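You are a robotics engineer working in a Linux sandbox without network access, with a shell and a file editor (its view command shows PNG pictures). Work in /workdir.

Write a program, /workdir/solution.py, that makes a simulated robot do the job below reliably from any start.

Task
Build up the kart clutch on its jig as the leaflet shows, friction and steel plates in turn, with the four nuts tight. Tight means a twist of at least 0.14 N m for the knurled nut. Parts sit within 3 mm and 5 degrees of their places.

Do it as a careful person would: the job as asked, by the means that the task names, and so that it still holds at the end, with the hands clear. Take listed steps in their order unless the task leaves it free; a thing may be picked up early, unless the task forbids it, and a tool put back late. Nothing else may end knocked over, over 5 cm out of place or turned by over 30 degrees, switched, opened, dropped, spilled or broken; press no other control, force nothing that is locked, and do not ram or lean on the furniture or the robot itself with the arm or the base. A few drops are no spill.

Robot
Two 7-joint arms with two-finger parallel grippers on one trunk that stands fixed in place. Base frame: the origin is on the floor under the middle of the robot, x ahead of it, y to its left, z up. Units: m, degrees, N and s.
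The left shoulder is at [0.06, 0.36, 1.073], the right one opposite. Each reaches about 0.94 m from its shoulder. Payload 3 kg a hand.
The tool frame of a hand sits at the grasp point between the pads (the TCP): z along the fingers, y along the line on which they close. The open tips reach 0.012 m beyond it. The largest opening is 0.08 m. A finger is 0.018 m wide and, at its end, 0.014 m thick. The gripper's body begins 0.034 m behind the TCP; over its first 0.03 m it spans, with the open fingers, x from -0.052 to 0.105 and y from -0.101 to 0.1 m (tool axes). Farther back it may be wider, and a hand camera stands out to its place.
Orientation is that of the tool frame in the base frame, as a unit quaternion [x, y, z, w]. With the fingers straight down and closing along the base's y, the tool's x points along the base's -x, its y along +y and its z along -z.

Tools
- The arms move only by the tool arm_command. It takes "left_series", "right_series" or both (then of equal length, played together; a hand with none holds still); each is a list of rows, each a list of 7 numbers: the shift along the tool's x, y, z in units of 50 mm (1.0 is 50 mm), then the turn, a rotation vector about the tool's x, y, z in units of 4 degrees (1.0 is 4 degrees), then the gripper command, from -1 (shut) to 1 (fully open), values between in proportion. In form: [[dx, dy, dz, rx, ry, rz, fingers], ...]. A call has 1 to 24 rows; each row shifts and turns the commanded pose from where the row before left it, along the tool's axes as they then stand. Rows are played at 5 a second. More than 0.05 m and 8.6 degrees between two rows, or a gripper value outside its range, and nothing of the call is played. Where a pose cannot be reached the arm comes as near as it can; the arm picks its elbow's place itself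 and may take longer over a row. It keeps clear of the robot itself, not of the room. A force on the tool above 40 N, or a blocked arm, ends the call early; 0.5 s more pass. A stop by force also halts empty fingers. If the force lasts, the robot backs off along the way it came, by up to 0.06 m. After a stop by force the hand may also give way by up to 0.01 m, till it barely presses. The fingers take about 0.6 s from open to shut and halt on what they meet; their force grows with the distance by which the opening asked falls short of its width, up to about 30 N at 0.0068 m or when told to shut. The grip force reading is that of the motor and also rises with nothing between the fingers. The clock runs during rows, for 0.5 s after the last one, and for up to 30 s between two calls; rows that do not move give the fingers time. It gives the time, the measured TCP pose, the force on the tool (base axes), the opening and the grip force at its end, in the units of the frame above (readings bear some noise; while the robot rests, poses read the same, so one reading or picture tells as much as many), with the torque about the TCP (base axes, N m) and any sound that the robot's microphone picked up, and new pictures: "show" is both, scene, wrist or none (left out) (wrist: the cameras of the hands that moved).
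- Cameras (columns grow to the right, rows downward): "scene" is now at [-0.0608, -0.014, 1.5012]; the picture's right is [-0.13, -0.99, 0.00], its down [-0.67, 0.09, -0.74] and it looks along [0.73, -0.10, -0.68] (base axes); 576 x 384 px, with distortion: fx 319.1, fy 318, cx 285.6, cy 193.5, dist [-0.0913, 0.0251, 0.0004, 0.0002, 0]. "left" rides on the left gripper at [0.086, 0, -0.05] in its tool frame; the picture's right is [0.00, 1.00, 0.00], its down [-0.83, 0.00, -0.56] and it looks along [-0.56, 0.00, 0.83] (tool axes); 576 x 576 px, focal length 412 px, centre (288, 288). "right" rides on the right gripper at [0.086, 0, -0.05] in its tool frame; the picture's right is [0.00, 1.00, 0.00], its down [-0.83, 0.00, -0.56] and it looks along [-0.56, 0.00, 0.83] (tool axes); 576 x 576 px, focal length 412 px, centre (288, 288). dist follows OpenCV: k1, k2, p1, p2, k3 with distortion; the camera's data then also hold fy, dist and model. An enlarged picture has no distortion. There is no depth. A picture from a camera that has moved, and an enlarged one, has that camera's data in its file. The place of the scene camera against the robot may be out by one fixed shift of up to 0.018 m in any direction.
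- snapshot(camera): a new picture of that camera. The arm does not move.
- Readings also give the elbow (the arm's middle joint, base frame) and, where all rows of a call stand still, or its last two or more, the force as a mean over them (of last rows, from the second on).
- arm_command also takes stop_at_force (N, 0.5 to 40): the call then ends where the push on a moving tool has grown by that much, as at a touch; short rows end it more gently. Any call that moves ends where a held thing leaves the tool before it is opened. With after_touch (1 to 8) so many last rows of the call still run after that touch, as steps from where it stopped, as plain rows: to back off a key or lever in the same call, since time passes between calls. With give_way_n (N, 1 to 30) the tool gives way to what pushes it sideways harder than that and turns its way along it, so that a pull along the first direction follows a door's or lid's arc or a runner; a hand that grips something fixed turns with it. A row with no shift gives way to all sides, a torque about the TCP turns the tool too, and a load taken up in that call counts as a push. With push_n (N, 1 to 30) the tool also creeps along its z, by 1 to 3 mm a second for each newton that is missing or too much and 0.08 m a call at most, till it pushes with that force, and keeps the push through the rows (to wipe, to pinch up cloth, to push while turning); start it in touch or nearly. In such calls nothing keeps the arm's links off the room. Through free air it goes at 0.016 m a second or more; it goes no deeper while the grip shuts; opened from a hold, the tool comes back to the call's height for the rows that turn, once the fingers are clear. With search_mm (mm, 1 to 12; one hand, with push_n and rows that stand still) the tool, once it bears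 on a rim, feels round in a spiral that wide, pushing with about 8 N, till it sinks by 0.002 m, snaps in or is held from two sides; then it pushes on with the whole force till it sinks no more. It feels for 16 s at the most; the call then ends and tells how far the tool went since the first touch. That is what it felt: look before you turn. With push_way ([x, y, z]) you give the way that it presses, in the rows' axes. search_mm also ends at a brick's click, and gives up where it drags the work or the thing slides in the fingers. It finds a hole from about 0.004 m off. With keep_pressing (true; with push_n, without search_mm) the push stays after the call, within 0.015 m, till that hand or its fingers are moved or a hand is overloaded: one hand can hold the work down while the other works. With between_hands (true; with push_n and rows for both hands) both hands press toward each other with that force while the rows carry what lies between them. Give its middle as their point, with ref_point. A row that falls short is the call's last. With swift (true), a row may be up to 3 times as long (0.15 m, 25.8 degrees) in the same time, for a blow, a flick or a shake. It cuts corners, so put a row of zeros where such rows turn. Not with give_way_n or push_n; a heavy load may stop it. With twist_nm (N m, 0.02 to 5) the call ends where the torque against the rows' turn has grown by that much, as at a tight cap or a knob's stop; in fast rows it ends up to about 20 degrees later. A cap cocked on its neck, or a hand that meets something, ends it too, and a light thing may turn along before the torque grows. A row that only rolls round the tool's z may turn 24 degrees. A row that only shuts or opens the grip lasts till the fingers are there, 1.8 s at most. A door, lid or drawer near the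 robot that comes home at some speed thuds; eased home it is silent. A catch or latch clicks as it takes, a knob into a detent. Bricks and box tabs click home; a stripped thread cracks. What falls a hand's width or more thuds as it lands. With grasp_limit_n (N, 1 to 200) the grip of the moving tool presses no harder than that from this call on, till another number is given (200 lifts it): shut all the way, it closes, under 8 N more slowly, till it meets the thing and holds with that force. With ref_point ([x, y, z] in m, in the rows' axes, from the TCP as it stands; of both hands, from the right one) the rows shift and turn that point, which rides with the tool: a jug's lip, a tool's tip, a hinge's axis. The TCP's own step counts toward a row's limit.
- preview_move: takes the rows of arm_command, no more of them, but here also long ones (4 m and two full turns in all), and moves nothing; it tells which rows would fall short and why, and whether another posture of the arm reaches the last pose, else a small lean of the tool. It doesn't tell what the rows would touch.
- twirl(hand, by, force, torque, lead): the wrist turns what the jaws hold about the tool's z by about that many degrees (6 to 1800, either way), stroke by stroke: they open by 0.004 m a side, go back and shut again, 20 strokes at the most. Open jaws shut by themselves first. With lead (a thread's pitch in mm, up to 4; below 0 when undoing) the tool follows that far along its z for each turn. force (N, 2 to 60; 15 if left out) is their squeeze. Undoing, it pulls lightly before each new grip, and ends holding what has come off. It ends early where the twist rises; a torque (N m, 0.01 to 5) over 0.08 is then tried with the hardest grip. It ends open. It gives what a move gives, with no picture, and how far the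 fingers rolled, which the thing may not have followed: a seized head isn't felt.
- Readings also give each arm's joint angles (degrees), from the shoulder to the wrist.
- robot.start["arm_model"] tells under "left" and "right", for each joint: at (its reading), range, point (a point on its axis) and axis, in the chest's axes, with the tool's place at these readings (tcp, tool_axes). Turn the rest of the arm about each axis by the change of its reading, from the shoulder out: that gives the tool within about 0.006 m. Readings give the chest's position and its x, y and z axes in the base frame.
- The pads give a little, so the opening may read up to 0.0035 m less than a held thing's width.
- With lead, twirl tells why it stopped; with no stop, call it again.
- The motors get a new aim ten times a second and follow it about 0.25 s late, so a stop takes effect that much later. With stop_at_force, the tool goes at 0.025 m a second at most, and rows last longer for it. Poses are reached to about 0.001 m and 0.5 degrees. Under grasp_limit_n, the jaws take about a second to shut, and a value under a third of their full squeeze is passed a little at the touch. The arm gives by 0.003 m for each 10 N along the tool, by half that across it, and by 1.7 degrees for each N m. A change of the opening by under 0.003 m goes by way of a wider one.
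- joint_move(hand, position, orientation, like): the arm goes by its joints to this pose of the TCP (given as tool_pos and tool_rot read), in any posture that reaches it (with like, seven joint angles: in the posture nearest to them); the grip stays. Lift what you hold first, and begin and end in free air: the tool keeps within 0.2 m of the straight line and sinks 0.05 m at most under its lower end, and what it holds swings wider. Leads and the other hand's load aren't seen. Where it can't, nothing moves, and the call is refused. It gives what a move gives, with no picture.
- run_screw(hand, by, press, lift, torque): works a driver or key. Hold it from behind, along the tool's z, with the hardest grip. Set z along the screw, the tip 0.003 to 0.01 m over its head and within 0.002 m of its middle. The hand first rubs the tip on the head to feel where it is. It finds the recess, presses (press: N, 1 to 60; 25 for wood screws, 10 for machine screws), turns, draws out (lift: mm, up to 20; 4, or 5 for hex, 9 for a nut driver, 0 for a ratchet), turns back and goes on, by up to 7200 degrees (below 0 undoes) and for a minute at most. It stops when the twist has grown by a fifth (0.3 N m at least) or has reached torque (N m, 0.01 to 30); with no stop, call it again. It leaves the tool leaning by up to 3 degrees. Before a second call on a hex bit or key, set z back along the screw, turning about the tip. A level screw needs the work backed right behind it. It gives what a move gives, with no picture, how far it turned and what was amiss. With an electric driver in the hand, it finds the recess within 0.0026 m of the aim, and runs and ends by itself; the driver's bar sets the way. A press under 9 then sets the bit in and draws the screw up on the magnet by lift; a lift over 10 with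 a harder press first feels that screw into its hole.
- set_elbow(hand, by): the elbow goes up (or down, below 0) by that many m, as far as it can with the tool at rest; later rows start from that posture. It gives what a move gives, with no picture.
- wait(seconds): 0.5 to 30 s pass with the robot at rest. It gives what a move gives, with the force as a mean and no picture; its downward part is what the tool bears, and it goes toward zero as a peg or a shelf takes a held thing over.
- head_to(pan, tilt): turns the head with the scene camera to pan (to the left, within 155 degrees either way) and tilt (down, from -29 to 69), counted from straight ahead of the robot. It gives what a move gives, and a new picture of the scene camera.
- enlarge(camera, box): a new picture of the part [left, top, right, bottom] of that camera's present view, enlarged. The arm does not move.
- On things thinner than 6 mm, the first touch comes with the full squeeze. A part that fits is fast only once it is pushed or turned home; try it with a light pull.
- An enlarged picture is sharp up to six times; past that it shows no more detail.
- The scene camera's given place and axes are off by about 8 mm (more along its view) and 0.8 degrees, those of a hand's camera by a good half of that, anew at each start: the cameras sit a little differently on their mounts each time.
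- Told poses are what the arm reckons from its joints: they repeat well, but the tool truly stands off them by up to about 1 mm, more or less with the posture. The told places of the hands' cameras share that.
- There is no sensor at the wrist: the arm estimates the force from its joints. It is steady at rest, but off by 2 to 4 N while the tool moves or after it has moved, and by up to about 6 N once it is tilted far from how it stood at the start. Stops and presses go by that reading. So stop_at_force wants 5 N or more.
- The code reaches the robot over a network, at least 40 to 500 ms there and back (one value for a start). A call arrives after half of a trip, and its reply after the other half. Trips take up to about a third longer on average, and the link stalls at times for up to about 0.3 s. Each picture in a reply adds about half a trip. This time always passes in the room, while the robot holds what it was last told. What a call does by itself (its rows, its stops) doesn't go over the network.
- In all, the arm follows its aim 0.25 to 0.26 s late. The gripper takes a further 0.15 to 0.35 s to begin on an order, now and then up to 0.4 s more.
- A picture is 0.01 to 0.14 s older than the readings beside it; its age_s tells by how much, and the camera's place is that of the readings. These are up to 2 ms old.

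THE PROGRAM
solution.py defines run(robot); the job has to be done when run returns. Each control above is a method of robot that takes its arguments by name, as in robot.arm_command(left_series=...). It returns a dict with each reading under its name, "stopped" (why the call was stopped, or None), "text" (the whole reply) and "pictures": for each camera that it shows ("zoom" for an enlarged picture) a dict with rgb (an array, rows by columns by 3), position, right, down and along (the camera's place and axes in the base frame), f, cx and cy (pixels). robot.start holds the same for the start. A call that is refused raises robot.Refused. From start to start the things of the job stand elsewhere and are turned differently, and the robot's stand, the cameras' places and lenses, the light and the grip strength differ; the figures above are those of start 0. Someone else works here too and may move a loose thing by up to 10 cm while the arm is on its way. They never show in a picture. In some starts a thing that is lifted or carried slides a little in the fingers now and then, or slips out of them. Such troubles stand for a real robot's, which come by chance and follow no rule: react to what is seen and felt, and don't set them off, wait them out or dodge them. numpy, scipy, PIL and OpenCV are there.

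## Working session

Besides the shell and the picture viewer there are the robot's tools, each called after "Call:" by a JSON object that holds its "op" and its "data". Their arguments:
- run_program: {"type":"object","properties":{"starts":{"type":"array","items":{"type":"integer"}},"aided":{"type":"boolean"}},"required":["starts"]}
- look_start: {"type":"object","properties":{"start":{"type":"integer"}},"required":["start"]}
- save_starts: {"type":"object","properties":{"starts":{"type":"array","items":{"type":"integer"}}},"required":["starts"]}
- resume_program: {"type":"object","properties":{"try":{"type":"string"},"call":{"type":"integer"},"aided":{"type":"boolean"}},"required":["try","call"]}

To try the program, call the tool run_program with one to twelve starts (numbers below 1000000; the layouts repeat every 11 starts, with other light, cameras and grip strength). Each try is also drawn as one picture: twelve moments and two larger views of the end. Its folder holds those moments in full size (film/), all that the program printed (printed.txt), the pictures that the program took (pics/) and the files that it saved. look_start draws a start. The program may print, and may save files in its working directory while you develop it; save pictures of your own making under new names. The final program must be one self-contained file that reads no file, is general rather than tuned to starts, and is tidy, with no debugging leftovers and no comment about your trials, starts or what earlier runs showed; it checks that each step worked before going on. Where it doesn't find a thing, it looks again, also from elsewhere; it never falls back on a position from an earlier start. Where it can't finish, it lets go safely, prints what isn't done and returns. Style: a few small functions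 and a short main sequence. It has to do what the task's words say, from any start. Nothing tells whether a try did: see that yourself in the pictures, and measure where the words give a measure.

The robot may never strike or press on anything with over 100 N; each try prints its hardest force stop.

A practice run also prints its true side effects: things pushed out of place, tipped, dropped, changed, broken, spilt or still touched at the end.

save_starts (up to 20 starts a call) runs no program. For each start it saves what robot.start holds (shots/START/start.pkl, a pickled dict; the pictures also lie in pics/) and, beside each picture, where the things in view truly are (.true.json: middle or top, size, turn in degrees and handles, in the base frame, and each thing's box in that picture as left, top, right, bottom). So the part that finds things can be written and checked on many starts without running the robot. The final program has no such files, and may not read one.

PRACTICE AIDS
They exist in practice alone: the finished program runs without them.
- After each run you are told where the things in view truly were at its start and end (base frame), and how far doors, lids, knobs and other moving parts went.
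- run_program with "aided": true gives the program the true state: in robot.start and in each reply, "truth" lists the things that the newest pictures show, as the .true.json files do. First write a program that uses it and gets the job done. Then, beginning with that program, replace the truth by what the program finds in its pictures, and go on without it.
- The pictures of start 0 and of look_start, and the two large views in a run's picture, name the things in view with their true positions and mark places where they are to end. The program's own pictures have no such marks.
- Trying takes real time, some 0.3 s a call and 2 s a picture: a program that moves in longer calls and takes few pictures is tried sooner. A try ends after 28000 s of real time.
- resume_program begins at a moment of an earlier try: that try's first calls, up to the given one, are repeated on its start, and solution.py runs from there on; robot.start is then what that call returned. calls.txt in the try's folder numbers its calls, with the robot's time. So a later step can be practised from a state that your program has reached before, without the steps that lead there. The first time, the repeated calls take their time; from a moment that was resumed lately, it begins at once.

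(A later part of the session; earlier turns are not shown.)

View /workdir/tmp/a.png

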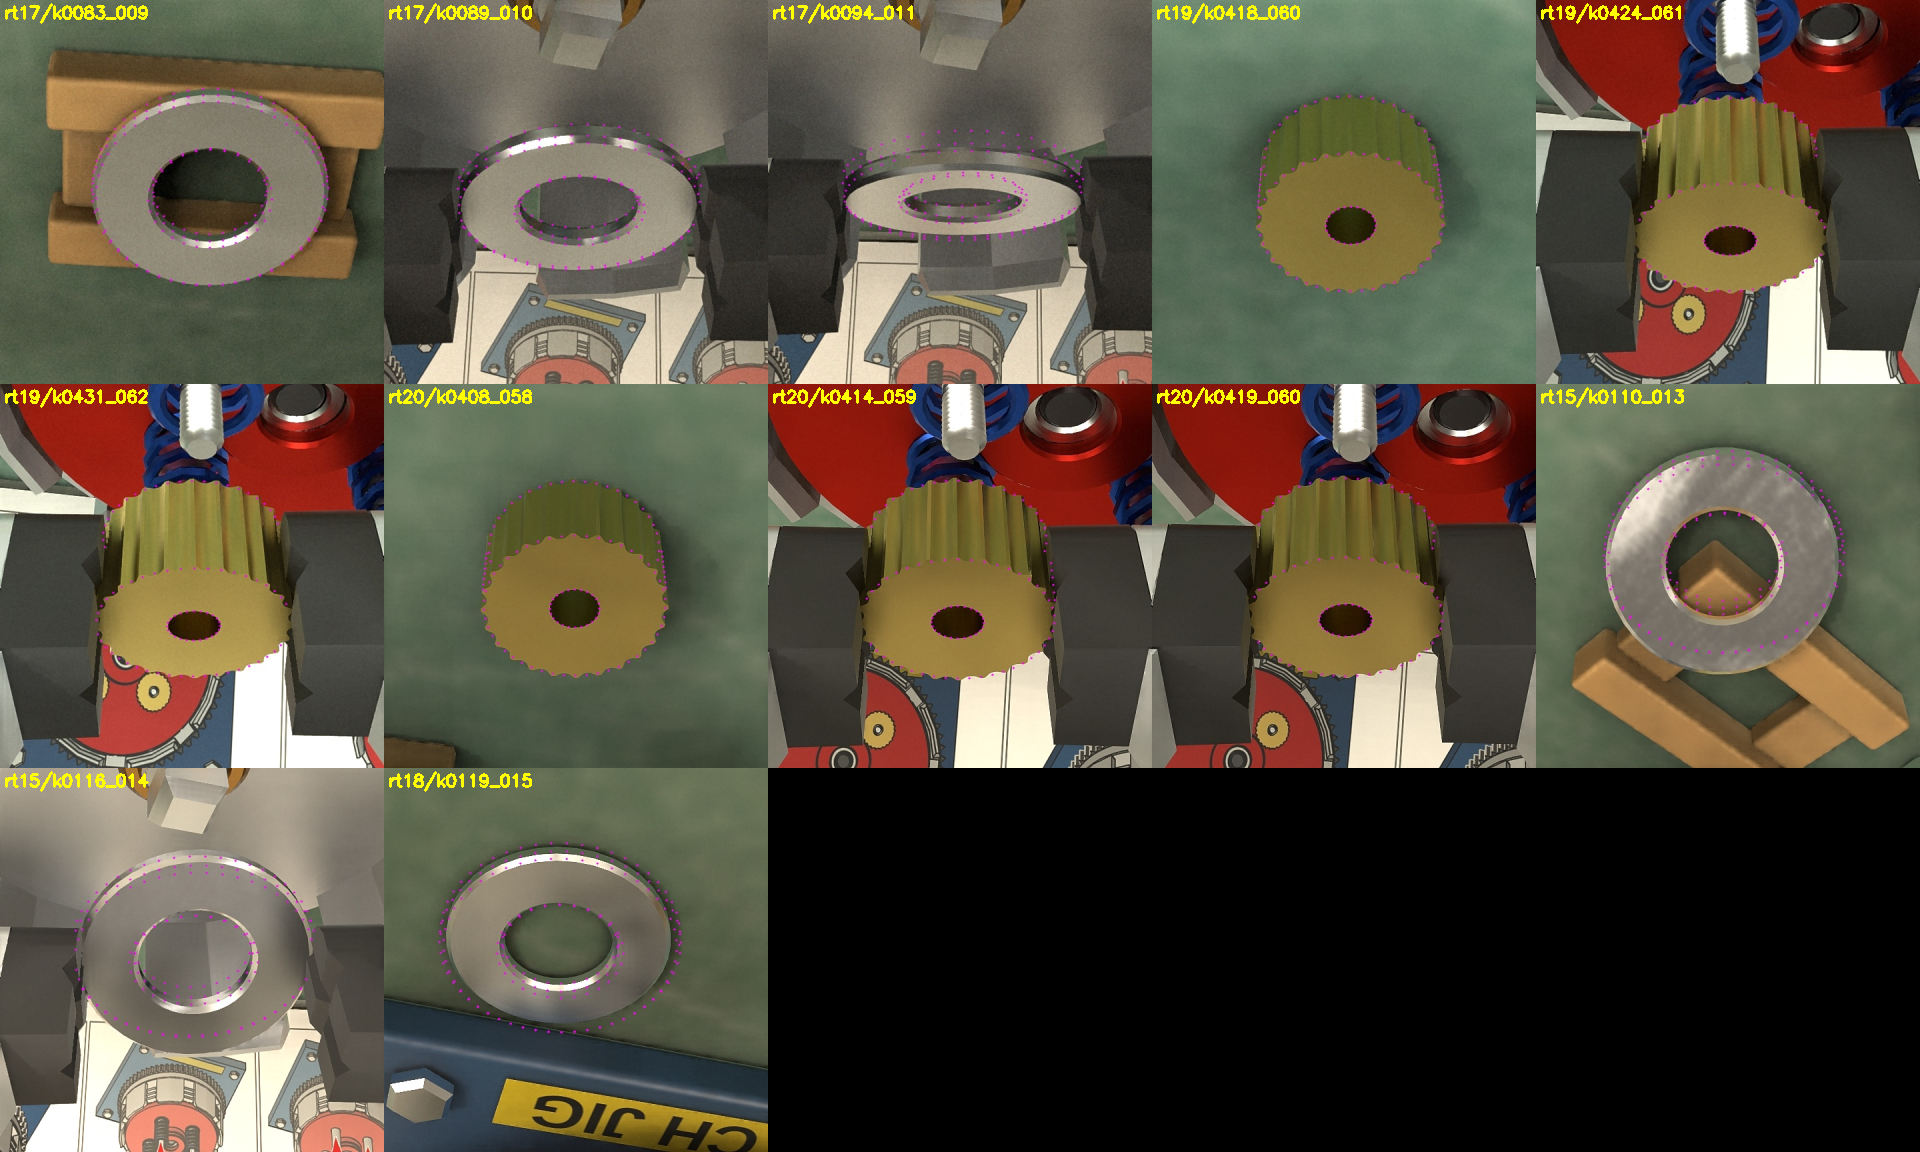

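```bash
cd /workdir && wc -l src/*.py dev/*.py dev/*.sh && cat src/a_geometry.py src/b_shapes.py
```

```text
   97 src/a_geometry.py
  130 src/b_shapes.py
  290 src/c_vision.py
  143 src/d_arm.py
  135 src/e_bench.py
  210 src/f_handling.py
   64 src/g_nuts.py
  167 src/h_main.py
   43 dev/base0.py
   30 dev/brief.py
    4 dev/ed.py
   65 dev/head.py
    8 dev/ks.py
   21 dev/lib.py
   52 dev/meas.py
   37 dev/plans.py
   12 dev/show.py
   16 dev/t0.py
   39 dev/t1.py
    4 dev/t_survey.py
    5 dev/mk.sh
 1572 total
"""Builds up the kart clutch on its jig, part by part, in the order of the leaflet.

The hand cameras are first calibrated on the jig's label. Each part is then found by fitting a
model of its edges to the pictures: on the bench, in the fingers and at last in its seat.
Lengths are in mm and angles in degrees. Poses are 4 x 4 matrices in the robot's base frame.
"""
import itertools
from dataclasses import dataclass, field

import cv2
import numpy as np
from scipy.optimize import least_squares
from scipy.spatial.transform import Rotation


class Setback(Exception):
    """A step did not work out."""


class Missing(Exception):
    """A step cannot be done, however often it is tried."""


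# ---------------------------------------------------------------- geometry

def pose(at=(0, 0, 0), turn=(0, 0, 0)):
    """The pose at a point, turned by a rotation vector."""
    matrix = np.eye(4)
    matrix[:3, :3] = Rotation.from_rotvec(np.array(turn, float), degrees=True).as_matrix()
    matrix[:3, 3] = at
    return matrix


def level(at, yaw=0.0):
    return pose(at, (0, 0, yaw))


def shifted(frame, by):
    return pose(by) @ frame


def raised(frame, by):
    return shifted(frame, (0, 0, by))


def nudged(frame, change):
    """A pose shifted by change[:3] and turned about its own origin by change[3:], in base axes."""
    return pose(frame[:3, 3] + change[:3], change[3:]) @ shifted(frame, -frame[:3, 3])


def carry(frame, points):
    """Points given in a frame, in the axes of its parent."""
    return np.asarray(points, float) @ frame[:3, :3].T + frame[:3, 3]


def inverse(frame):
    return np.linalg.inv(frame)


def turn_of(frame):
    return Rotation.from_matrix(frame[:3, :3]).as_rotvec(degrees=True)


def yaw_of(frame):
    return np.degrees(np.arctan2(frame[1, 0] - frame[0, 1], frame[0, 0] + frame[1, 1]))


def tilt_of(frame):
    return np.degrees(np.arccos(np.clip(frame[2, 2], -1, 1)))


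def bearing_of(vector):
    return np.degrees(np.arctan2(vector[1], vector[0]))


def heading(angle):
    return np.array([np.cos(np.radians(angle)), np.sin(np.radians(angle)), 0.0])


def wrap(angle, period=360.0):
    return (angle + period / 2) % period - period / 2


def apart(a, b):
    """The level distance between two poses."""
    return np.linalg.norm(a[:2, 3] - b[:2, 3])


def grid(*axes):
    return np.stack(np.meshgrid(*axes, indexing="ij"), -1).reshape(-1, len(axes))


def span(half, step):
    count = int(np.ceil(half / step - 1e-9))
    return np.arange(-count, count + 1) * step


# ---------------------------------------------------------------- the parts

def ring(radius, z, at=(0, 0), count=None):
    """Points of a level circle, each with its tangent."""
    angle = np.linspace(0, 2 * np.pi, count or int(np.clip(3 * radius, 24, 96)), endpoint=False)
    cos, sin, zero = np.cos(angle), np.sin(angle), 0 * angle
    return np.stack([at[0] + radius * cos, at[1] + radius * sin, z + zero, -sin, cos, zero], 1)


def outline(corners, count=3):
    """Points along the straight lines from corner to corner, each with its tangent."""
    corners, share = np.array(corners, float), (np.arange(count)[:, None] + 1) / (count + 1)
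    return np.vstack([np.hstack([a + share * (b - a), np.tile((b - a) / np.linalg.norm(b - a), (count, 1))])
                      for a, b in zip(corners, corners[1:])])


def around(edges, count, first=0.0):
    """Edges repeated at equal angles round the z axis."""
    turns = [level((0, 0, 0), first + 360 * k / count) for k in range(count)]
    return np.vstack([np.hstack([carry(turn, edges[:, :3]), carry(turn, edges[:, 3:])]) for turn in turns])


def tube(inner, outer, bottom, top, at=(0, 0)):
    """The signed distance from an upright tube, as a function of points."""
    def distance(points):
        radius = np.hypot(points[..., 0] - at[0], points[..., 1] - at[1])
        across = np.maximum(radius - outer, inner - radius if inner else -np.inf)
        return np.maximum(across, np.maximum(bottom - points[..., 2], points[..., 2] - top))
    return distance


def block(low, high):
    """The signed distance from a box, as a function of points."""
    low, high = np.array(low, float), np.array(high, float)
    return lambda points: np.maximum(low - points, points - high).max(-1)


@dataclass(eq=False)
class Shape:
    """A kind of part, with the origin in the middle of its underside."""
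    name: str
    radius: float
    height: float
    edges: list
    solids: list
    rods: list = field(default_factory=list)  # upright cylinders whose sides show: x, y, radius, bottom, top
    period: float = 0.0                       # the turn after which it looks the same; 0 if round
    stand: float = 0.0                        # how far over the bench it is laid out
    colour: str = "grey"
    face: tuple = (0, 0)                      # radius and height of a circle that shows this colour

    def distance(self, points):
        return np.min([solid(points) for solid in self.solids], 0)


@dataclass(eq=False)
class Thing:
    shape: Shape
    pose: np.ndarray
    score: float = 1.0

    def distance(self, points):
        return self.shape.distance(carry(inverse(self.pose), points))


def square(half, z, count=5):
    return around(outline([(half, -half, z), (half, half, z)], count), 4)


POSTS = [tuple(27.5 * heading(45 + 90 * k)[:2]) for k in range(4)]
LABEL = np.array([[-6.6, -45, 0], [-6.6, 45, 0], [6.6, -45, 0], [6.6, 45, 0]])
LABEL_ON_JIG = np.array([-59.0, 0, 10.5])

JIG = Shape("jig", 100, 53.5,
            [ring(20.7, 22), ring(21.7, 21), square(4.0, 53.4), square(5.8, 50.8)],
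            [block((-70, -70, 0), (70, 70, 10)), tube(0, 21.5, 10, 22), tube(0, 7.8, 22, 43), tube(0, 4, 43, 53)],
            rods=[(0, 0, 8, 24, 41)], period=90)
SLEEVE = Shape("bronze sleeve", 12.5, 18,
               [ring(9.4, 18), ring(11.75, 18), ring(8.7, 17.3), ring(12.45, 17.3), ring(12.45, 0.7)],
               [tube(8.9, 12.3, 0, 17.4)], rods=[(0, 0, 12.45, 2, 16)], colour="yellow", face=(10.6, 18))
BASKET = Shape("clutch basket", 63, 47,
               [ring(13.2, 15.3), ring(61.6, 15), ring(61.6, 9.5),
                around(outline([(59.2, -14.1, 47), (60.9, 0, 47), (59.2, 14.1, 47)], 4), 8, 22.5),
                around(outline([(56.8, -13.6, 47), (58.4, 0, 47), (56.8, 13.6, 47)], 4), 8, 22.5),
                around(outline([(54.7, -14.5, 42), (54.7, -14.5, 16), (56.6, 0, 15.3), (54.7, 14.5, 16),
                                (54.7, 14.5, 42)], 3), 8, 22.5)],
               [tube(13.3, 61.2, 0, 15), tube(57, 61, 15, 46.5)], period=45, face=(35, 15.3))
WASHER = Shape("thrust washer", 18, 3,
               [ring(9.4, 3), ring(17.3, 3), ring(8.7, 2.3), ring(17.95, 2.3), ring(8.7, 0.5), ring(17.95, 0.5)],
               [tube(8.9, 17.7, 0.7, 2.4)], stand=9, face=(13.4, 3))
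HUB = Shape("clutch hub", 54, 60,
            [ring(54, 4), ring(54, 0), ring(13, 18), ring(32.2, 17.4), square(6.15, 18),
             around(outline([(35, -7.2, 18), (36.7, -7.6, 18), (37.7, 0, 18), (36.7, 7.6, 18), (35, 7.2, 18)], 2), 8)]
            + [ring(2.2, 60, at, 12) for at in POSTS],
            [tube(0, 53.7, 0, 3.8), tube(32.4, 36.5, 0, 17.5), tube(8, 12.8, 0, 17.8)]
            + [tube(0, 4.8, 0, 43, at) for at in POSTS] + [tube(0, 2.8, 0, 59.5, at) for at in POSTS],
            rods=[(*at, 5, 20, 42) for at in POSTS] + [(*at, 3, 47, 58) for at in POSTS], period=90, face=(46, 4))
FRICTION = Shape("friction plate", 61, 3.4,
                 [ring(40.2, 2.8), ring(41, 3.2), ring(54.3, 3.2),
                  around(outline([(55, -6.1, 2.8), (60.5, -6.1, 2.8), (60.5, 6.1, 2.8), (55, 6.1, 2.8)]), 8),
                  around(outline([(42, -1.2, 3.2), (53, -1.2, 3.2)]), 16),
                  around(outline([(42, 1.2, 3.2), (53, 1.2, 3.2)]), 16)],
                 [tube(40.4, 54.6, 0, 2.7)], period=45, stand=12, colour="brown", face=(47.5, 3.2))
STEEL = Shape("steel plate", 54, 2.2,
              [ring(54, 2.2), around(outline([(38.3, -8.8, 2.2), (39.3, 0, 2.2), (38.3, 8.8, 2.2)]), 8),
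               around(outline([(39, -3.6, 2.2), (35, -3.6, 2.2), (35, 3.6, 2.2), (39, 3.6, 2.2)], 4), 8, 22.5)],
              [tube(39.5, 53.8, 0, 2.1)], period=45, stand=12, face=(47, 2.2))
PUSHER = Shape("pusher", 11, 20,
               [ring(10.95, 12), ring(10.95, 8), ring(4.0, 20), ring(4.8, 19.2), ring(4.8, 12)],
               [tube(0, 10.7, 8, 11.8), tube(0, 4.6, 0, 19.3)], rods=[(0, 0, 4.8, 13, 19)], stand=8, face=(8, 12))
BEARING = Shape("release bearing", 13, 8,
                [ring(5.8, 8), ring(8.1, 8), ring(10.3, 8), ring(12.3, 8), ring(5.05, 7.3)],
                [tube(5.3, 12.7, 0, 7.4)], face=(9.2, 8))
PRESSURE = Shape("pressure plate", 54, 16,
                 [ring(54, 5), ring(54, 0), ring(8.6, 16), ring(7.8, 15.2), ring(16.2, 16), ring(17, 15.2)]
                 + [ring(5.6, 5, at) for at in POSTS],
                 [tube(17, 53.7, 0, 4.8), tube(8, 16.8, 0, 15.3)], period=90, stand=12, colour="red", face=(44, 5))
SPRING = Shape("clutch spring", 8.5, 28,
               [ring(6.6, 28), ring(7.9, 28), ring(5.9, 27.3), ring(8.4, 27.3), ring(8.4, 0.8)],
               [tube(6.2, 8.2, 0, 27.3)], colour="blue", face=(7.2, 28))
NUT = Shape("knurled nut", 11, 11,
            [ring(2.9, 11), ring(10.65, 11, count=48), ring(10.65, 0, count=48)],
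            [tube(3.1, 10.3, 0, 10.8)], rods=[(0, 0, 10.9, 1, 10)], colour="yellow", face=(6.8, 11))
RAILS = Shape("rails", 80, 12, [], [block((-75, y - 4, 0), (75, y + 4, 12)) for y in (-30, 30)])
STAND = Shape("stand", 25, 16, [], [tube(0, 25, 0, 16)])

KIT = {SLEEVE: 1, BASKET: 1, WASHER: 1, HUB: 1, FRICTION: 3, STEEL: 2, PUSHER: 1, BEARING: 1,
       PRESSURE: 1, SPRING: 4, NUT: 4}
```

```bash
cd /workdir && cat src/c_vision.py src/d_arm.py
```

```text
# ---------------------------------------------------------------- seeing

class View:
    """A picture with the pose of its camera. `blind` lists what may hide things in it."""
    BINS = 12

    def __init__(self, picture, mount=np.eye(4), blind=()):
        self.told = np.eye(4)
        self.told[:3] = np.column_stack([picture["right"], picture["down"], picture["along"],
                                         1000 * np.array(picture["position"])])
        self.camera = self.told @ mount
        self.rgb, self.focal, self.blind = picture["rgb"], picture["f"], list(blind)
        self.centre = np.array([picture["cx"], picture["cy"]]) - 0.5
        smooth = cv2.GaussianBlur(np.sqrt(self.rgb.astype(np.float32) + 5), (0, 0), 1.0)
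        self.slope = [cv2.Sobel(smooth, -1, dx, 1 - dx) / 8 for dx in (1, 0)]
        self.grain = 4 * np.median(np.sqrt((self.slope[0] ** 2 + self.slope[1] ** 2).sum(-1))) + 0.02
        self._maps = {}

    @property
    def eye(self):
        return self.camera[:3, 3]

    def project(self, points):
        local = (points - self.eye) @ self.camera[:3, :3]
        return local[..., :2] / np.maximum(local[..., 2:], 1) * self.focal + self.centre

    def on_level(self, pixels, z):
        """Where the rays through pixels meet the level z."""
        plane = (np.asarray(pixels, float) - self.centre) / self.focal
        rays = np.concatenate([plane, np.ones_like(plane[..., :1])], -1) @ self.camera[:3, :3].T
        return self.eye + rays * (z - self.eye[2]) / np.minimum(rays[..., 2:], -1e-3)

    def inside(self, pixels):
        return ((pixels > 3) & (pixels < np.array(self.rgb.shape[1::-1]) - 4)).all(-1)

    def scale(self, point):
        """Pixels to the mm at a point."""
        return self.focal / max((point - self.eye) @ self.camera[:3, 2], 1)

    def across(self, pixels, normals):
        """How clearly an edge runs through each pixel, square to its normal: 0 to 1."""
        dx, dy = (sample(slope, pixels) for slope in self.slope)
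        nx, ny = normals[..., :1], normals[..., 1:]
        clear = np.linalg.norm(dx * nx + dy * ny, axis=-1) - 0.7 * np.linalg.norm(dx * ny - dy * nx, axis=-1)
        clear = np.maximum(clear, 0)
        return clear / (clear + self.grain)

    def edge_maps(self, slack):
        """For each direction, how clear an edge there is within `slack` pixels."""
        slack = int(round(slack))
        if slack not in self._maps:
            if 0 not in self._maps:
                dx, dy = self.slope
                xx, xy, yy = (dx * dx).sum(-1), (dx * dy).sum(-1), (dy * dy).sum(-1)
                maps = []
                for cos, sin, _ in (heading(180 * k / self.BINS).astype(np.float32) for k in range(self.BINS)):
                    power = np.clip(cos * cos * xx + 2 * cos * sin * xy + sin * sin * yy, 0, xx + yy)
                    clear = np.maximum(np.sqrt(power) - 1.5 * np.sqrt(xx + yy - power), 0)
                    maps.append(clear / (clear + np.float32(self.grain)))
                self._maps[0] = np.array(maps)
            disc = cv2.getStructuringElement(cv2.MORPH_ELLIPSE, (2 * slack + 1,) * 2)
            self._maps[slack] = np.array([cv2.blur(cv2.dilate(m, disc), (slack + 1 | 1,) * 2) for m in self._maps[0]])
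        return self._maps[slack]


def sample(image, pixels):
    rows = pixels.reshape(len(pixels), -1, 2).astype(np.float32)
    values = cv2.remap(image, rows[..., 0], rows[..., 1], cv2.INTER_LINEAR)
    return values.reshape(pixels.shape[:-1] + image.shape[2:])


def unhidden(view, shape, where, points):
    """Those of a part's points, given in its own frame, that nothing hides."""
    way = carry(inverse(where), view.eye) - points[:, :3]
    way /= np.linalg.norm(way, axis=1, keepdims=True)
    rays = points[:, None, :3] + way[:, None] * np.r_[1:12:1.0, 12:90:2.0, 90:170:6.0][:, None]
    hidden = (shape.distance(rays) < 0).any(1)
    for thing in view.blind:
        hidden |= (thing.distance(carry(where, rays)) < 0).any(1)
    return points[~hidden]


def edges_in_view(view, shape, where):
    """The edge points that show of a part at a pose, with the outlines of its rods."""
    eye, edges = carry(inverse(where), view.eye), list(shape.edges)
    for x, y, radius, bottom, top in shape.rods:
        offset = eye[:2] - (x, y)
        graze = np.degrees(np.arccos(radius / max(np.linalg.norm(offset), radius)))
        for side in (-1, 1):
            foot = np.array([x, y, 0]) + radius * heading(bearing_of(offset) + side * graze)
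            edges.append(outline([foot + (0, 0, bottom), foot + (0, 0, top)], 8))
    return unhidden(view, shape, where, np.vstack(edges))


def trace(view, edges, where):
    """The pixels of edge points and the normals of the edges in the picture."""
    pixels = view.project(carry(where, edges[:, :3]))
    way = view.project(carry(where, edges[:, :3] + 0.1 * edges[:, 3:])) - pixels
    return pixels, way[:, ::-1] * (1, -1) / (np.linalg.norm(way, axis=1, keepdims=True) + 1e-9)


def match(view, edges, where, shifts, step):
    """How well the edges show with the part at `where` moved by each of the shifts."""
    maps = view.edge_maps(0.6 * step * view.scale(where[:3, 3]))
    normals = trace(view, edges, where)[1]
    bins = np.round(np.arctan2(normals[:, 1], normals[:, 0]) / np.pi * view.BINS).astype(int) % view.BINS
    pixels = view.project(carry(where, edges[:, :3]) + shifts[:, None])
    seen = view.inside(pixels)
    column, row = np.moveaxis(np.where(seen[..., None], pixels + 0.5, 0).astype(int), -1, 0)
    return (maps[bins, row, column] * seen).sum(1) / np.maximum(seen.sum(1), 0.6 * len(edges))


def search(view, shape, guess, reach, step, turns=((0, 0, 0),)):
    """The best pose on a grid of shifts within `reach` (x, y, z) and of turns about the guess."""
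    shifts = grid(*(span(half, step) for half in reach))
    best, best_score = guess, -1
    for turn in turns:
        start = nudged(guess, np.r_[0, 0, 0, turn])
        edges = edges_in_view(view, shape, start)
        if len(edges) > 10:
            scores = match(view, edges[::1 + len(edges) // 300], start, shifts, step)
            if scores.max() > best_score:
                best, best_score = shifted(start, shifts[scores.argmax()]), scores.max()
    return best


def edge_offsets(view, edges, where, reach):
    """For each edge point: its normal, how far along that the nearest edge lies, and how clear it is."""
    pixels, normals = trace(view, edges, where)
    steps = span(reach + 1, 0.5)
    clear = view.across(pixels[:, None] + steps[:, None] * normals[:, None], normals[:, None])
    left, middle, right = clear[:, :-2], clear[:, 1:-1], clear[:, 2:]
    peaks = middle * (middle >= left) * (middle > right) * np.exp(-0.5 * (steps[1:-1] / (0.7 * reach)) ** 2)
    pick = np.arange(len(edges)), peaks.argmax(1)
    fine = 0.25 * (left[pick] - right[pick]) / np.minimum(left[pick] - 2 * middle[pick] + right[pick], -1e-6)
    weight = middle[pick] * (peaks[pick] > 0) * view.inside(pixels)
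    return normals, steps[1:-1][pick[1]] + np.clip(fine, -0.5, 0.5), weight


def refine(views, shape, where, give, prior=None, start=0.8):
    """Fits a pose to the edges in the views. `give` is how far each of its six numbers may leave the prior."""
    prior = where if prior is None else prior
    stiffness = np.diag(1 / np.maximum(give, 1e-3) ** 2)
    for reach in start * np.array([1, 0.7, 0.5, 0.35, 0.3, 0.3]):
        off = np.r_[where[:3, 3] - prior[:3, 3], turn_of(where @ inverse(prior))]
        normal, right = stiffness.copy(), -stiffness @ off
        for view in views:
            edges, scale = edges_in_view(view, shape, where), view.scale(where[:3, 3])
            if len(edges) < 10:
                continue
            pixel_reach = max(reach * scale, 1.5)
            normals, offsets, weight = edge_offsets(view, edges, where, pixel_reach)
            here = view.project(carry(where, edges[:, :3]))
            slopes = np.stack([((view.project(carry(nudged(where, 0.01 * unit), edges[:, :3])) - here)
                                * normals).sum(1) / 0.01 for unit in np.eye(6)], 1)
            weight = weight ** 2 / (1 + (2 * offsets / pixel_reach) ** 2) ** 2 / max(0.3 * scale, 1) ** 2
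            normal += slopes.T @ (slopes * weight[:, None])
            right += slopes.T @ (offsets * weight)
        where = nudged(where, np.linalg.solve(normal, right))
    return Thing(shape, where, np.mean([quality(view, shape, where) for view in views]))


def quality(view, shape, where):
    """How much better the part's edges show at this pose than they would by chance: about 0 to 1."""
    edges = edges_in_view(view, shape, where)
    if len(edges) < 10:
        return 0.0
    pixels, normals = trace(view, edges, where)
    seen, slack = view.inside(pixels), max(0.2 * view.scale(where[:3, 3]), 0.6)
    near = pixels[:, None] + np.linspace(-slack, slack, 5)[:, None] * normals[:, None]
    clear = view.across(near, normals[:, None]).max(1)
    return float((clear * seen).sum() / max(seen.sum(), 0.6 * len(edges)))


def colour_mask(rgb, colour):
    red, green, blue = np.moveaxis(rgb.astype(np.float32) + 1, -1, 0)
    warm = (red > 1.25 * blue) & (red > 0.95 * green)
    bench = (2 * green > 1.12 * (red + blue)) & (green > red)
    return {"blue": (blue > 1.25 * red) & (blue > 1.1 * green), "red": red > 2.2 * green,
            "yellow": warm & (red < 2.0 * green) & (green > 1.3 * blue), "brown": warm & (red > 1.2 * green),
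            "grey": (np.maximum(red, blue) < 1.45 * np.minimum(red, blue)) & ~bench, "bench": bench}[colour]


def colour_share(view, colour, places, circle):
    """How much of a circle (radius, height) round each of the places shows that colour."""
    pixels = view.project(np.reshape(places, (-1, 1, 3)) + ring(*circle, count=12)[:, :3])
    return (colour_mask(sample(view.rgb, pixels), colour) & view.inside(pixels)).mean(1)


def shows_colour(view, thing):
    """Whether the face of a part has the colour of its kind."""
    face = unhidden(view, thing.shape, thing.pose, ring(*thing.shape.face, count=50))[:, :3]
    return len(face) > 2 and colour_mask(sample(view.rgb, view.project(carry(thing.pose, face))), thing.shape.colour).mean() > 0.6


def locate(view, shape, guess, reach):
    """The part standing level within `reach` of the guess, at any turn."""
    step = 0.06 * shape.radius ** 0.8 + 0.4
    turns = [(0, 0, yaw) for yaw in np.arange(0, shape.period or 1, 3.0)]
    found = search(view, shape, guess, (reach, reach, 0), step, turns[::len(turns) // 3 + 1])
    found = search(view, shape, found, (2 * step, 2 * step, 0), step / 2, turns)
    return refine([view], shape, found, (9, 9, 0, 0, 0, 9 * bool(shape.period)), start=step)


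def spot(view, shape, z):
    """The parts of one kind that may be standing at height z on the bench, anywhere in a picture."""
    step, found = 0.08 * shape.radius ** 0.8 + 0.8, []
    corners = view.on_level(grid([0, view.rgb.shape[1]], [0, view.rgb.shape[0]]), z)[:, :2]
    low, high = np.maximum(corners.min(0), view.eye[:2] - 520), np.minimum(corners.max(0), view.eye[:2] + 520)
    tile = grid(span(35, step), span(35, step), [0])
    for middle in grid(np.arange(low[0], high[0] + 35, 70), np.arange(low[1], high[1] + 35, 70), [z]):
        colour = colour_share(view, shape.colour, middle + tile, shape.face)
        places, colour = tile[colour > 0.45], colour[colour > 0.45]
        if len(places):
            on_bench = colour_share(view, "bench", middle + places, (shape.radius + 22, 0)) > 0.2
            edges = edges_in_view(view, shape, level(middle)) if on_bench.any() else []
            if len(edges) > 10:
                scores = match(view, edges[::1 + len(edges) // 90], level(middle), places[on_bench], step)
                scores *= 0.3 + colour[on_bench]
                found += [(scores[k], middle + places[on_bench][k]) for k in np.argsort(-scores)[:30]]
    places = []
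    for score, place in sorted(found, key=lambda entry: -entry[0]):
        if score > 0.35 and all(np.linalg.norm(place - other) > 1.3 * shape.radius for other in places):
            places.append(place)
    things = [locate(view, shape, level(place), 1.5 * step) for place in places[:KIT[shape] + 2]]
    for thing in things:
        thing.score *= 0.4 + 0.6 * colour_share(view, shape.colour, thing.pose[:3, 3], shape.face)[0]
    return things


def rails_under(view, plate):
    """The wooden rails on which a plate lies."""
    bars = grid(span(66, 2), (-30, 30), [0])
    frames = [level(plate.pose[:3, 3], yaw) for yaw in range(0, 180, 2)]
    bare = [colour_mask(sample(view.rgb, view.project(carry(frame, bars))), "bench").mean() for frame in frames]
    return Thing(RAILS, raised(frames[np.argmin(bare)], -RAILS.height))


def label_corners(view, z):
    """The corner pixels of the jig's yellow label, in the order of LABEL, and its rough pose; or None."""
    red, green, blue = np.moveaxis(view.rgb.astype(np.float32), -1, 0)
    mask = (green > 1.45 * blue + 8) & (red > 0.92 * green) & (red < 1.4 * green)
    for contour in cv2.findContours(mask.astype(np.uint8), cv2.RETR_EXTERNAL, cv2.CHAIN_APPROX_NONE)[0]:
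        if len(contour) < 60 or not view.inside(contour[:, 0]).all():
            continue
        box = cv2.minAreaRect(view.on_level(contour[:, 0], z)[:, :2].astype(np.float32))
        if abs(max(box[1]) - 90) < 12 and abs(min(box[1]) - 13.5) < 5:
            loop = np.c_[cv2.boxPoints(box), np.full(4, z)]
            long = max(np.diff(loop[:3], axis=0), key=np.linalg.norm)
            axes = level(loop.mean(0), wrap(bearing_of(long) - 90, 180))
            order = np.argsort((carry(inverse(axes), loop)[:, :2] > 0) @ (2, 1))
            return sharpen_corners(view, view.project(loop))[order], axes
    return None


def sharpen_corners(view, corners):
    """Moves the sides of a bright four-sided patch onto its edges."""
    bright = cv2.GaussianBlur(view.rgb[..., :2].astype(np.float32).sum(-1), (0, 0), 0.7)
    for reach in (5, 3, 2):
        sides, steps = [], span(reach, 0.25)
        for a, b in zip(corners, np.roll(corners, -1, 0)):
            inward = (b - a)[::-1] * (1, -1) / np.linalg.norm(b - a)
            inward *= np.sign((corners.mean(0) - a) @ inward)
            points = a + (b - a) * np.linspace(0.15, 0.85, 40)[:, None]
            rise = np.gradient(sample(bright, points[:, None] + steps[:, None] * inward), axis=1)
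            rise = np.maximum(rise - 0.5 * rise.max(1, keepdims=True), 0) + 1e-9
            points += (rise @ steps / rise.sum(1))[:, None] * inward
            dx, dy, x, y = cv2.fitLine(points.astype(np.float32), cv2.DIST_HUBER, 0.3, 0.01, 0.01).ravel().astype(float)
            sides.append(np.cross((x, y, 1), (x + dx, y + dy, 1)))
        crossings = np.cross(np.roll(sides, 1, 0), sides)
        corners = crossings[:, :2] / crossings[:, 2:]
    return corners


def solve_mount(sightings, label, doubt):
    """How the camera truly sits on its mount, the label's pose (known to `doubt` mm) and each sighting's misfit."""
    def misfit(x):
        corners, rows = carry(level(x[6:9], x[9]), LABEL), []
        for view, pixels in sightings:
            local = carry(inverse(view.told @ pose(x[:3], x[3:6])), corners)
            rows.append((local[:, :2] - (pixels - view.centre) / view.focal * local[:, 2:]).ravel())
        return np.array(rows)

    def cost(x):
        return np.r_[misfit(x).ravel() / 0.15, x[:3] / 5, x[3:6] / 0.8, (x[6:9] - label[:3, 3]) / doubt]

    x = least_squares(cost, np.r_[np.zeros(6), label[:3, 3], yaw_of(label)], loss="soft_l1").x
    return pose(x[:3], x[3:6]), level(x[6:9], x[9]), np.sqrt((misfit(x) ** 2).mean(1))


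# ---------------------------------------------------------------- the arms

DOWN = pose(turn=(0, 180, 0))
TIP = 12.0            # how far the fingertips reach beyond the TCP
FINGER = 14.0         # the thickness of a fingertip
STRETCH = 712.0       # the longest distance from shoulder to wrist that is asked of an arm


def tool_pose(at, yaw, lean=0.0):
    """Fingers down at `at`, with the camera looking along `yaw` and the fingers leaning that way."""
    return level(at, yaw) @ pose(turn=(0, -lean, 0)) @ DOWN


def hand_boxes(gap):
    """Fingers, body, camera and housing as boxes in the tool frame."""
    boxes = [((-21, -101, -64), (21, 101, -34)), ((-31, -101, -100), (31, 101, -64)),
             ((-53, -18, -75), (-25, 18, -34)), ((70, -16, -75), (105, 16, -36))]
    for side in (-1, 1):
        for half_width, inner, outer, back, front in ((9, 0, FINGER, -7, TIP), (10, 7, 20, -20, -7), (11, 7, 27, -34, -20)):
            near, far = sorted(side * (gap / 2 + np.array([inner, outer])))
            boxes.append(((-half_width, near, back), (half_width, far, front)))
    return boxes


def hand_points(gap):
    return np.vstack([grid(*(np.linspace(a, b, 2 + int((b - a) / 5)) for a, b in zip(low[:2], high[:2])), [high[2]])
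                      for low, high in hand_boxes(gap)])


class Arm:
    def __init__(self, robot, side):
        self.robot, self.side, self.reply = robot, side, robot.start
        self.sign = 1 if side == "left" else -1
        shoulder = robot.start["arm_model"][side]["point"][0]
        self.shoulder = 1000 * (np.array(shoulder) + robot.start["chest position"])
        whole = View(robot.start["pictures"][side])
        self.camera, self.focal, self.pixels = inverse(self.pose) @ whole.told, whole.focal, len(whole.rgb)
        self.mount = np.eye(4)
        self.asked_gap = 80.0

    def reading(self, name):
        return np.array(self.reply[f"{self.side}_{name}"], float)

    @property
    def pose(self):
        return pose(1000 * self.reading("tool_pos"), Rotation.from_quat(self.reading("tool_rot")).as_rotvec(degrees=True))

    @property
    def gap(self):
        return 1000 * float(self.reading("grip_width"))

    @property
    def force(self):
        return self.reading("wrist_force")

    def azimuth(self, point):
        return bearing_of(point - self.shoulder)

    def wrist_turn(self, tool):
        """The tool's yaw, counted from the middle of the range of the last joint."""
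        return wrap(yaw_of(tool @ DOWN) - self.azimuth(tool[:3, 3]) + 47 * self.sign)

    def slack(self, tool):
        """How much further the arm could stretch at this pose."""
        offset = carry(tool, (0, 0, -207)) - self.shoulder
        along = offset @ tool[:3, 2]
        return STRETCH - np.hypot(along, np.sqrt(offset @ offset - along ** 2) - 88)

    def reaches(self, tool):
        return self.slack(tool) >= 0 and abs(self.wrist_turn(tool)) < 150

    def path(self, goal, speed):
        """Poses from here to the goal, one for each row, with the wrist turning the way that it can."""
        ends = []
        for tool in (self.pose, goal):
            yaw = self.wrist_turn(tool) + self.azimuth(tool[:3, 3]) - 47 * self.sign
            ends.append(np.r_[tool[:3, 3], turn_of(tool @ DOWN @ level((0, 0, 0), -yaw))[:2], yaw])
        change = ends[1] - ends[0]
        rows = max(np.linalg.norm(change[:3]) / (speed / 5), np.linalg.norm(change[3:]) / min(7.8, speed / 12))
        steps = [0.4, 0.8] + [1.0] * int(np.ceil(rows - 2.4)) + [0.8, 0.4] if rows > 2 else [1.0] * int(rows + 1)
        stages = ends[0] + np.outer(np.r_[0, np.cumsum(steps)] / sum(steps), change)
        return [pose(s[:3], (*s[3:5], 0)) @ level((0, 0, 0), s[5]) @ DOWN for s in stages]

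    def play(self, poses, gaps=None, **options):
        """Goes through the poses, one for each row after the first. Tells whether a stop that was asked for came."""
        gaps = gaps or [self.asked_gap] * (len(poses) - 1)
        steps = [inverse(a) @ b for a, b in zip(poses, poses[1:])]
        rows = [[*(step[:3, 3] / 50).tolist(), *(turn_of(step) / 4).tolist(), gap / 40 - 1] for step, gap in zip(steps, gaps)]
        self.asked_gap = gaps[-1]
        for first in range(0, len(rows), 24):
            self.reply = self.robot.arm_command(**{f"{self.side}_series": rows[first:first + 24]}, **options)
            why = self.reply["stopped"]
            if why and ("left the tool" in why or not options.keys() - {"swift"}):
                raise Setback(f"the {self.side} arm was {why}")
            if why:
                return True
        return False

    def move(self, goal, speed=230.0, settle=0, **options):
        """Goes straight to the goal at `speed` mm/s. Tells whether a stop that was asked for came."""
        stopped = self.play(self.path(goal, speed) + [goal] * settle, **options)
        if not stopped and np.linalg.norm(self.pose[:3, 3] - goal[:3, 3]) > 15:
            raise Setback(f"the {self.side} arm fell short")
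        return stopped

    def feel(self, goal):
        """Goes gently toward the goal, as far as it can without pushing."""
        return self.move(goal, settle=2, stop_at_force=6)

    def line_up(self, goal):
        """Goes gently to the goal, and comes again from a little higher if the tool ends beside it."""
        for tries_left in (2, 1, 0):
            if self.feel(goal) or apart(self.pose, goal) < 0.7 or not tries_left:
                return
            note("line up", self.pose[:3, 3] - goal[:3, 3])
            self.move(raised(goal, 4), 60)

    def set_gap(self, gap):
        self.play([self.pose] * 2, [gap])

    def look(self, at=None, size=0.0, blind=()):
        """A picture of the hand's camera: the whole view, or one enlarged to `size` mm round a point."""
        fingers = Shape("fingers", 0, 0, [], [block(*box) for box in hand_boxes(self.gap)[4:]])
        if at is None:
            picture = self.robot.snapshot(camera=self.side)["pictures"][self.side]
        else:
            local = carry(inverse(self.pose @ self.camera @ self.mount), at)
            zoom, limit = self.focal / max(local[2], 30), self.pixels
            half = int(np.clip(zoom * size / 2, limit / 12, limit / 2))
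            u, v = np.clip(zoom * local[:2] + limit / 2, half, limit - half).astype(int).tolist()
            picture = self.robot.enlarge(camera=self.side, box=[u - half, v - half, u + half, v + half])["pictures"]["zoom"]
        return View(picture, self.mount, [Thing(fingers, self.pose), *blind])

    def viewpoint(self, at, yaw, lean, distance, aside=0.0):
        """A pose in reach that shows a point from at least that distance, `aside` degrees over the picture's middle."""
        turn = tool_pose((0, 0, 0), self.azimuth(at) + yaw, lean)
        for extra in range(0, 400, 10):
            tool = shifted(turn, at - carry(turn @ self.camera @ pose(turn=(aside, 0, 0)), (0, 0, distance + extra)))
            if self.reaches(tool):
                return tool
        return None
```

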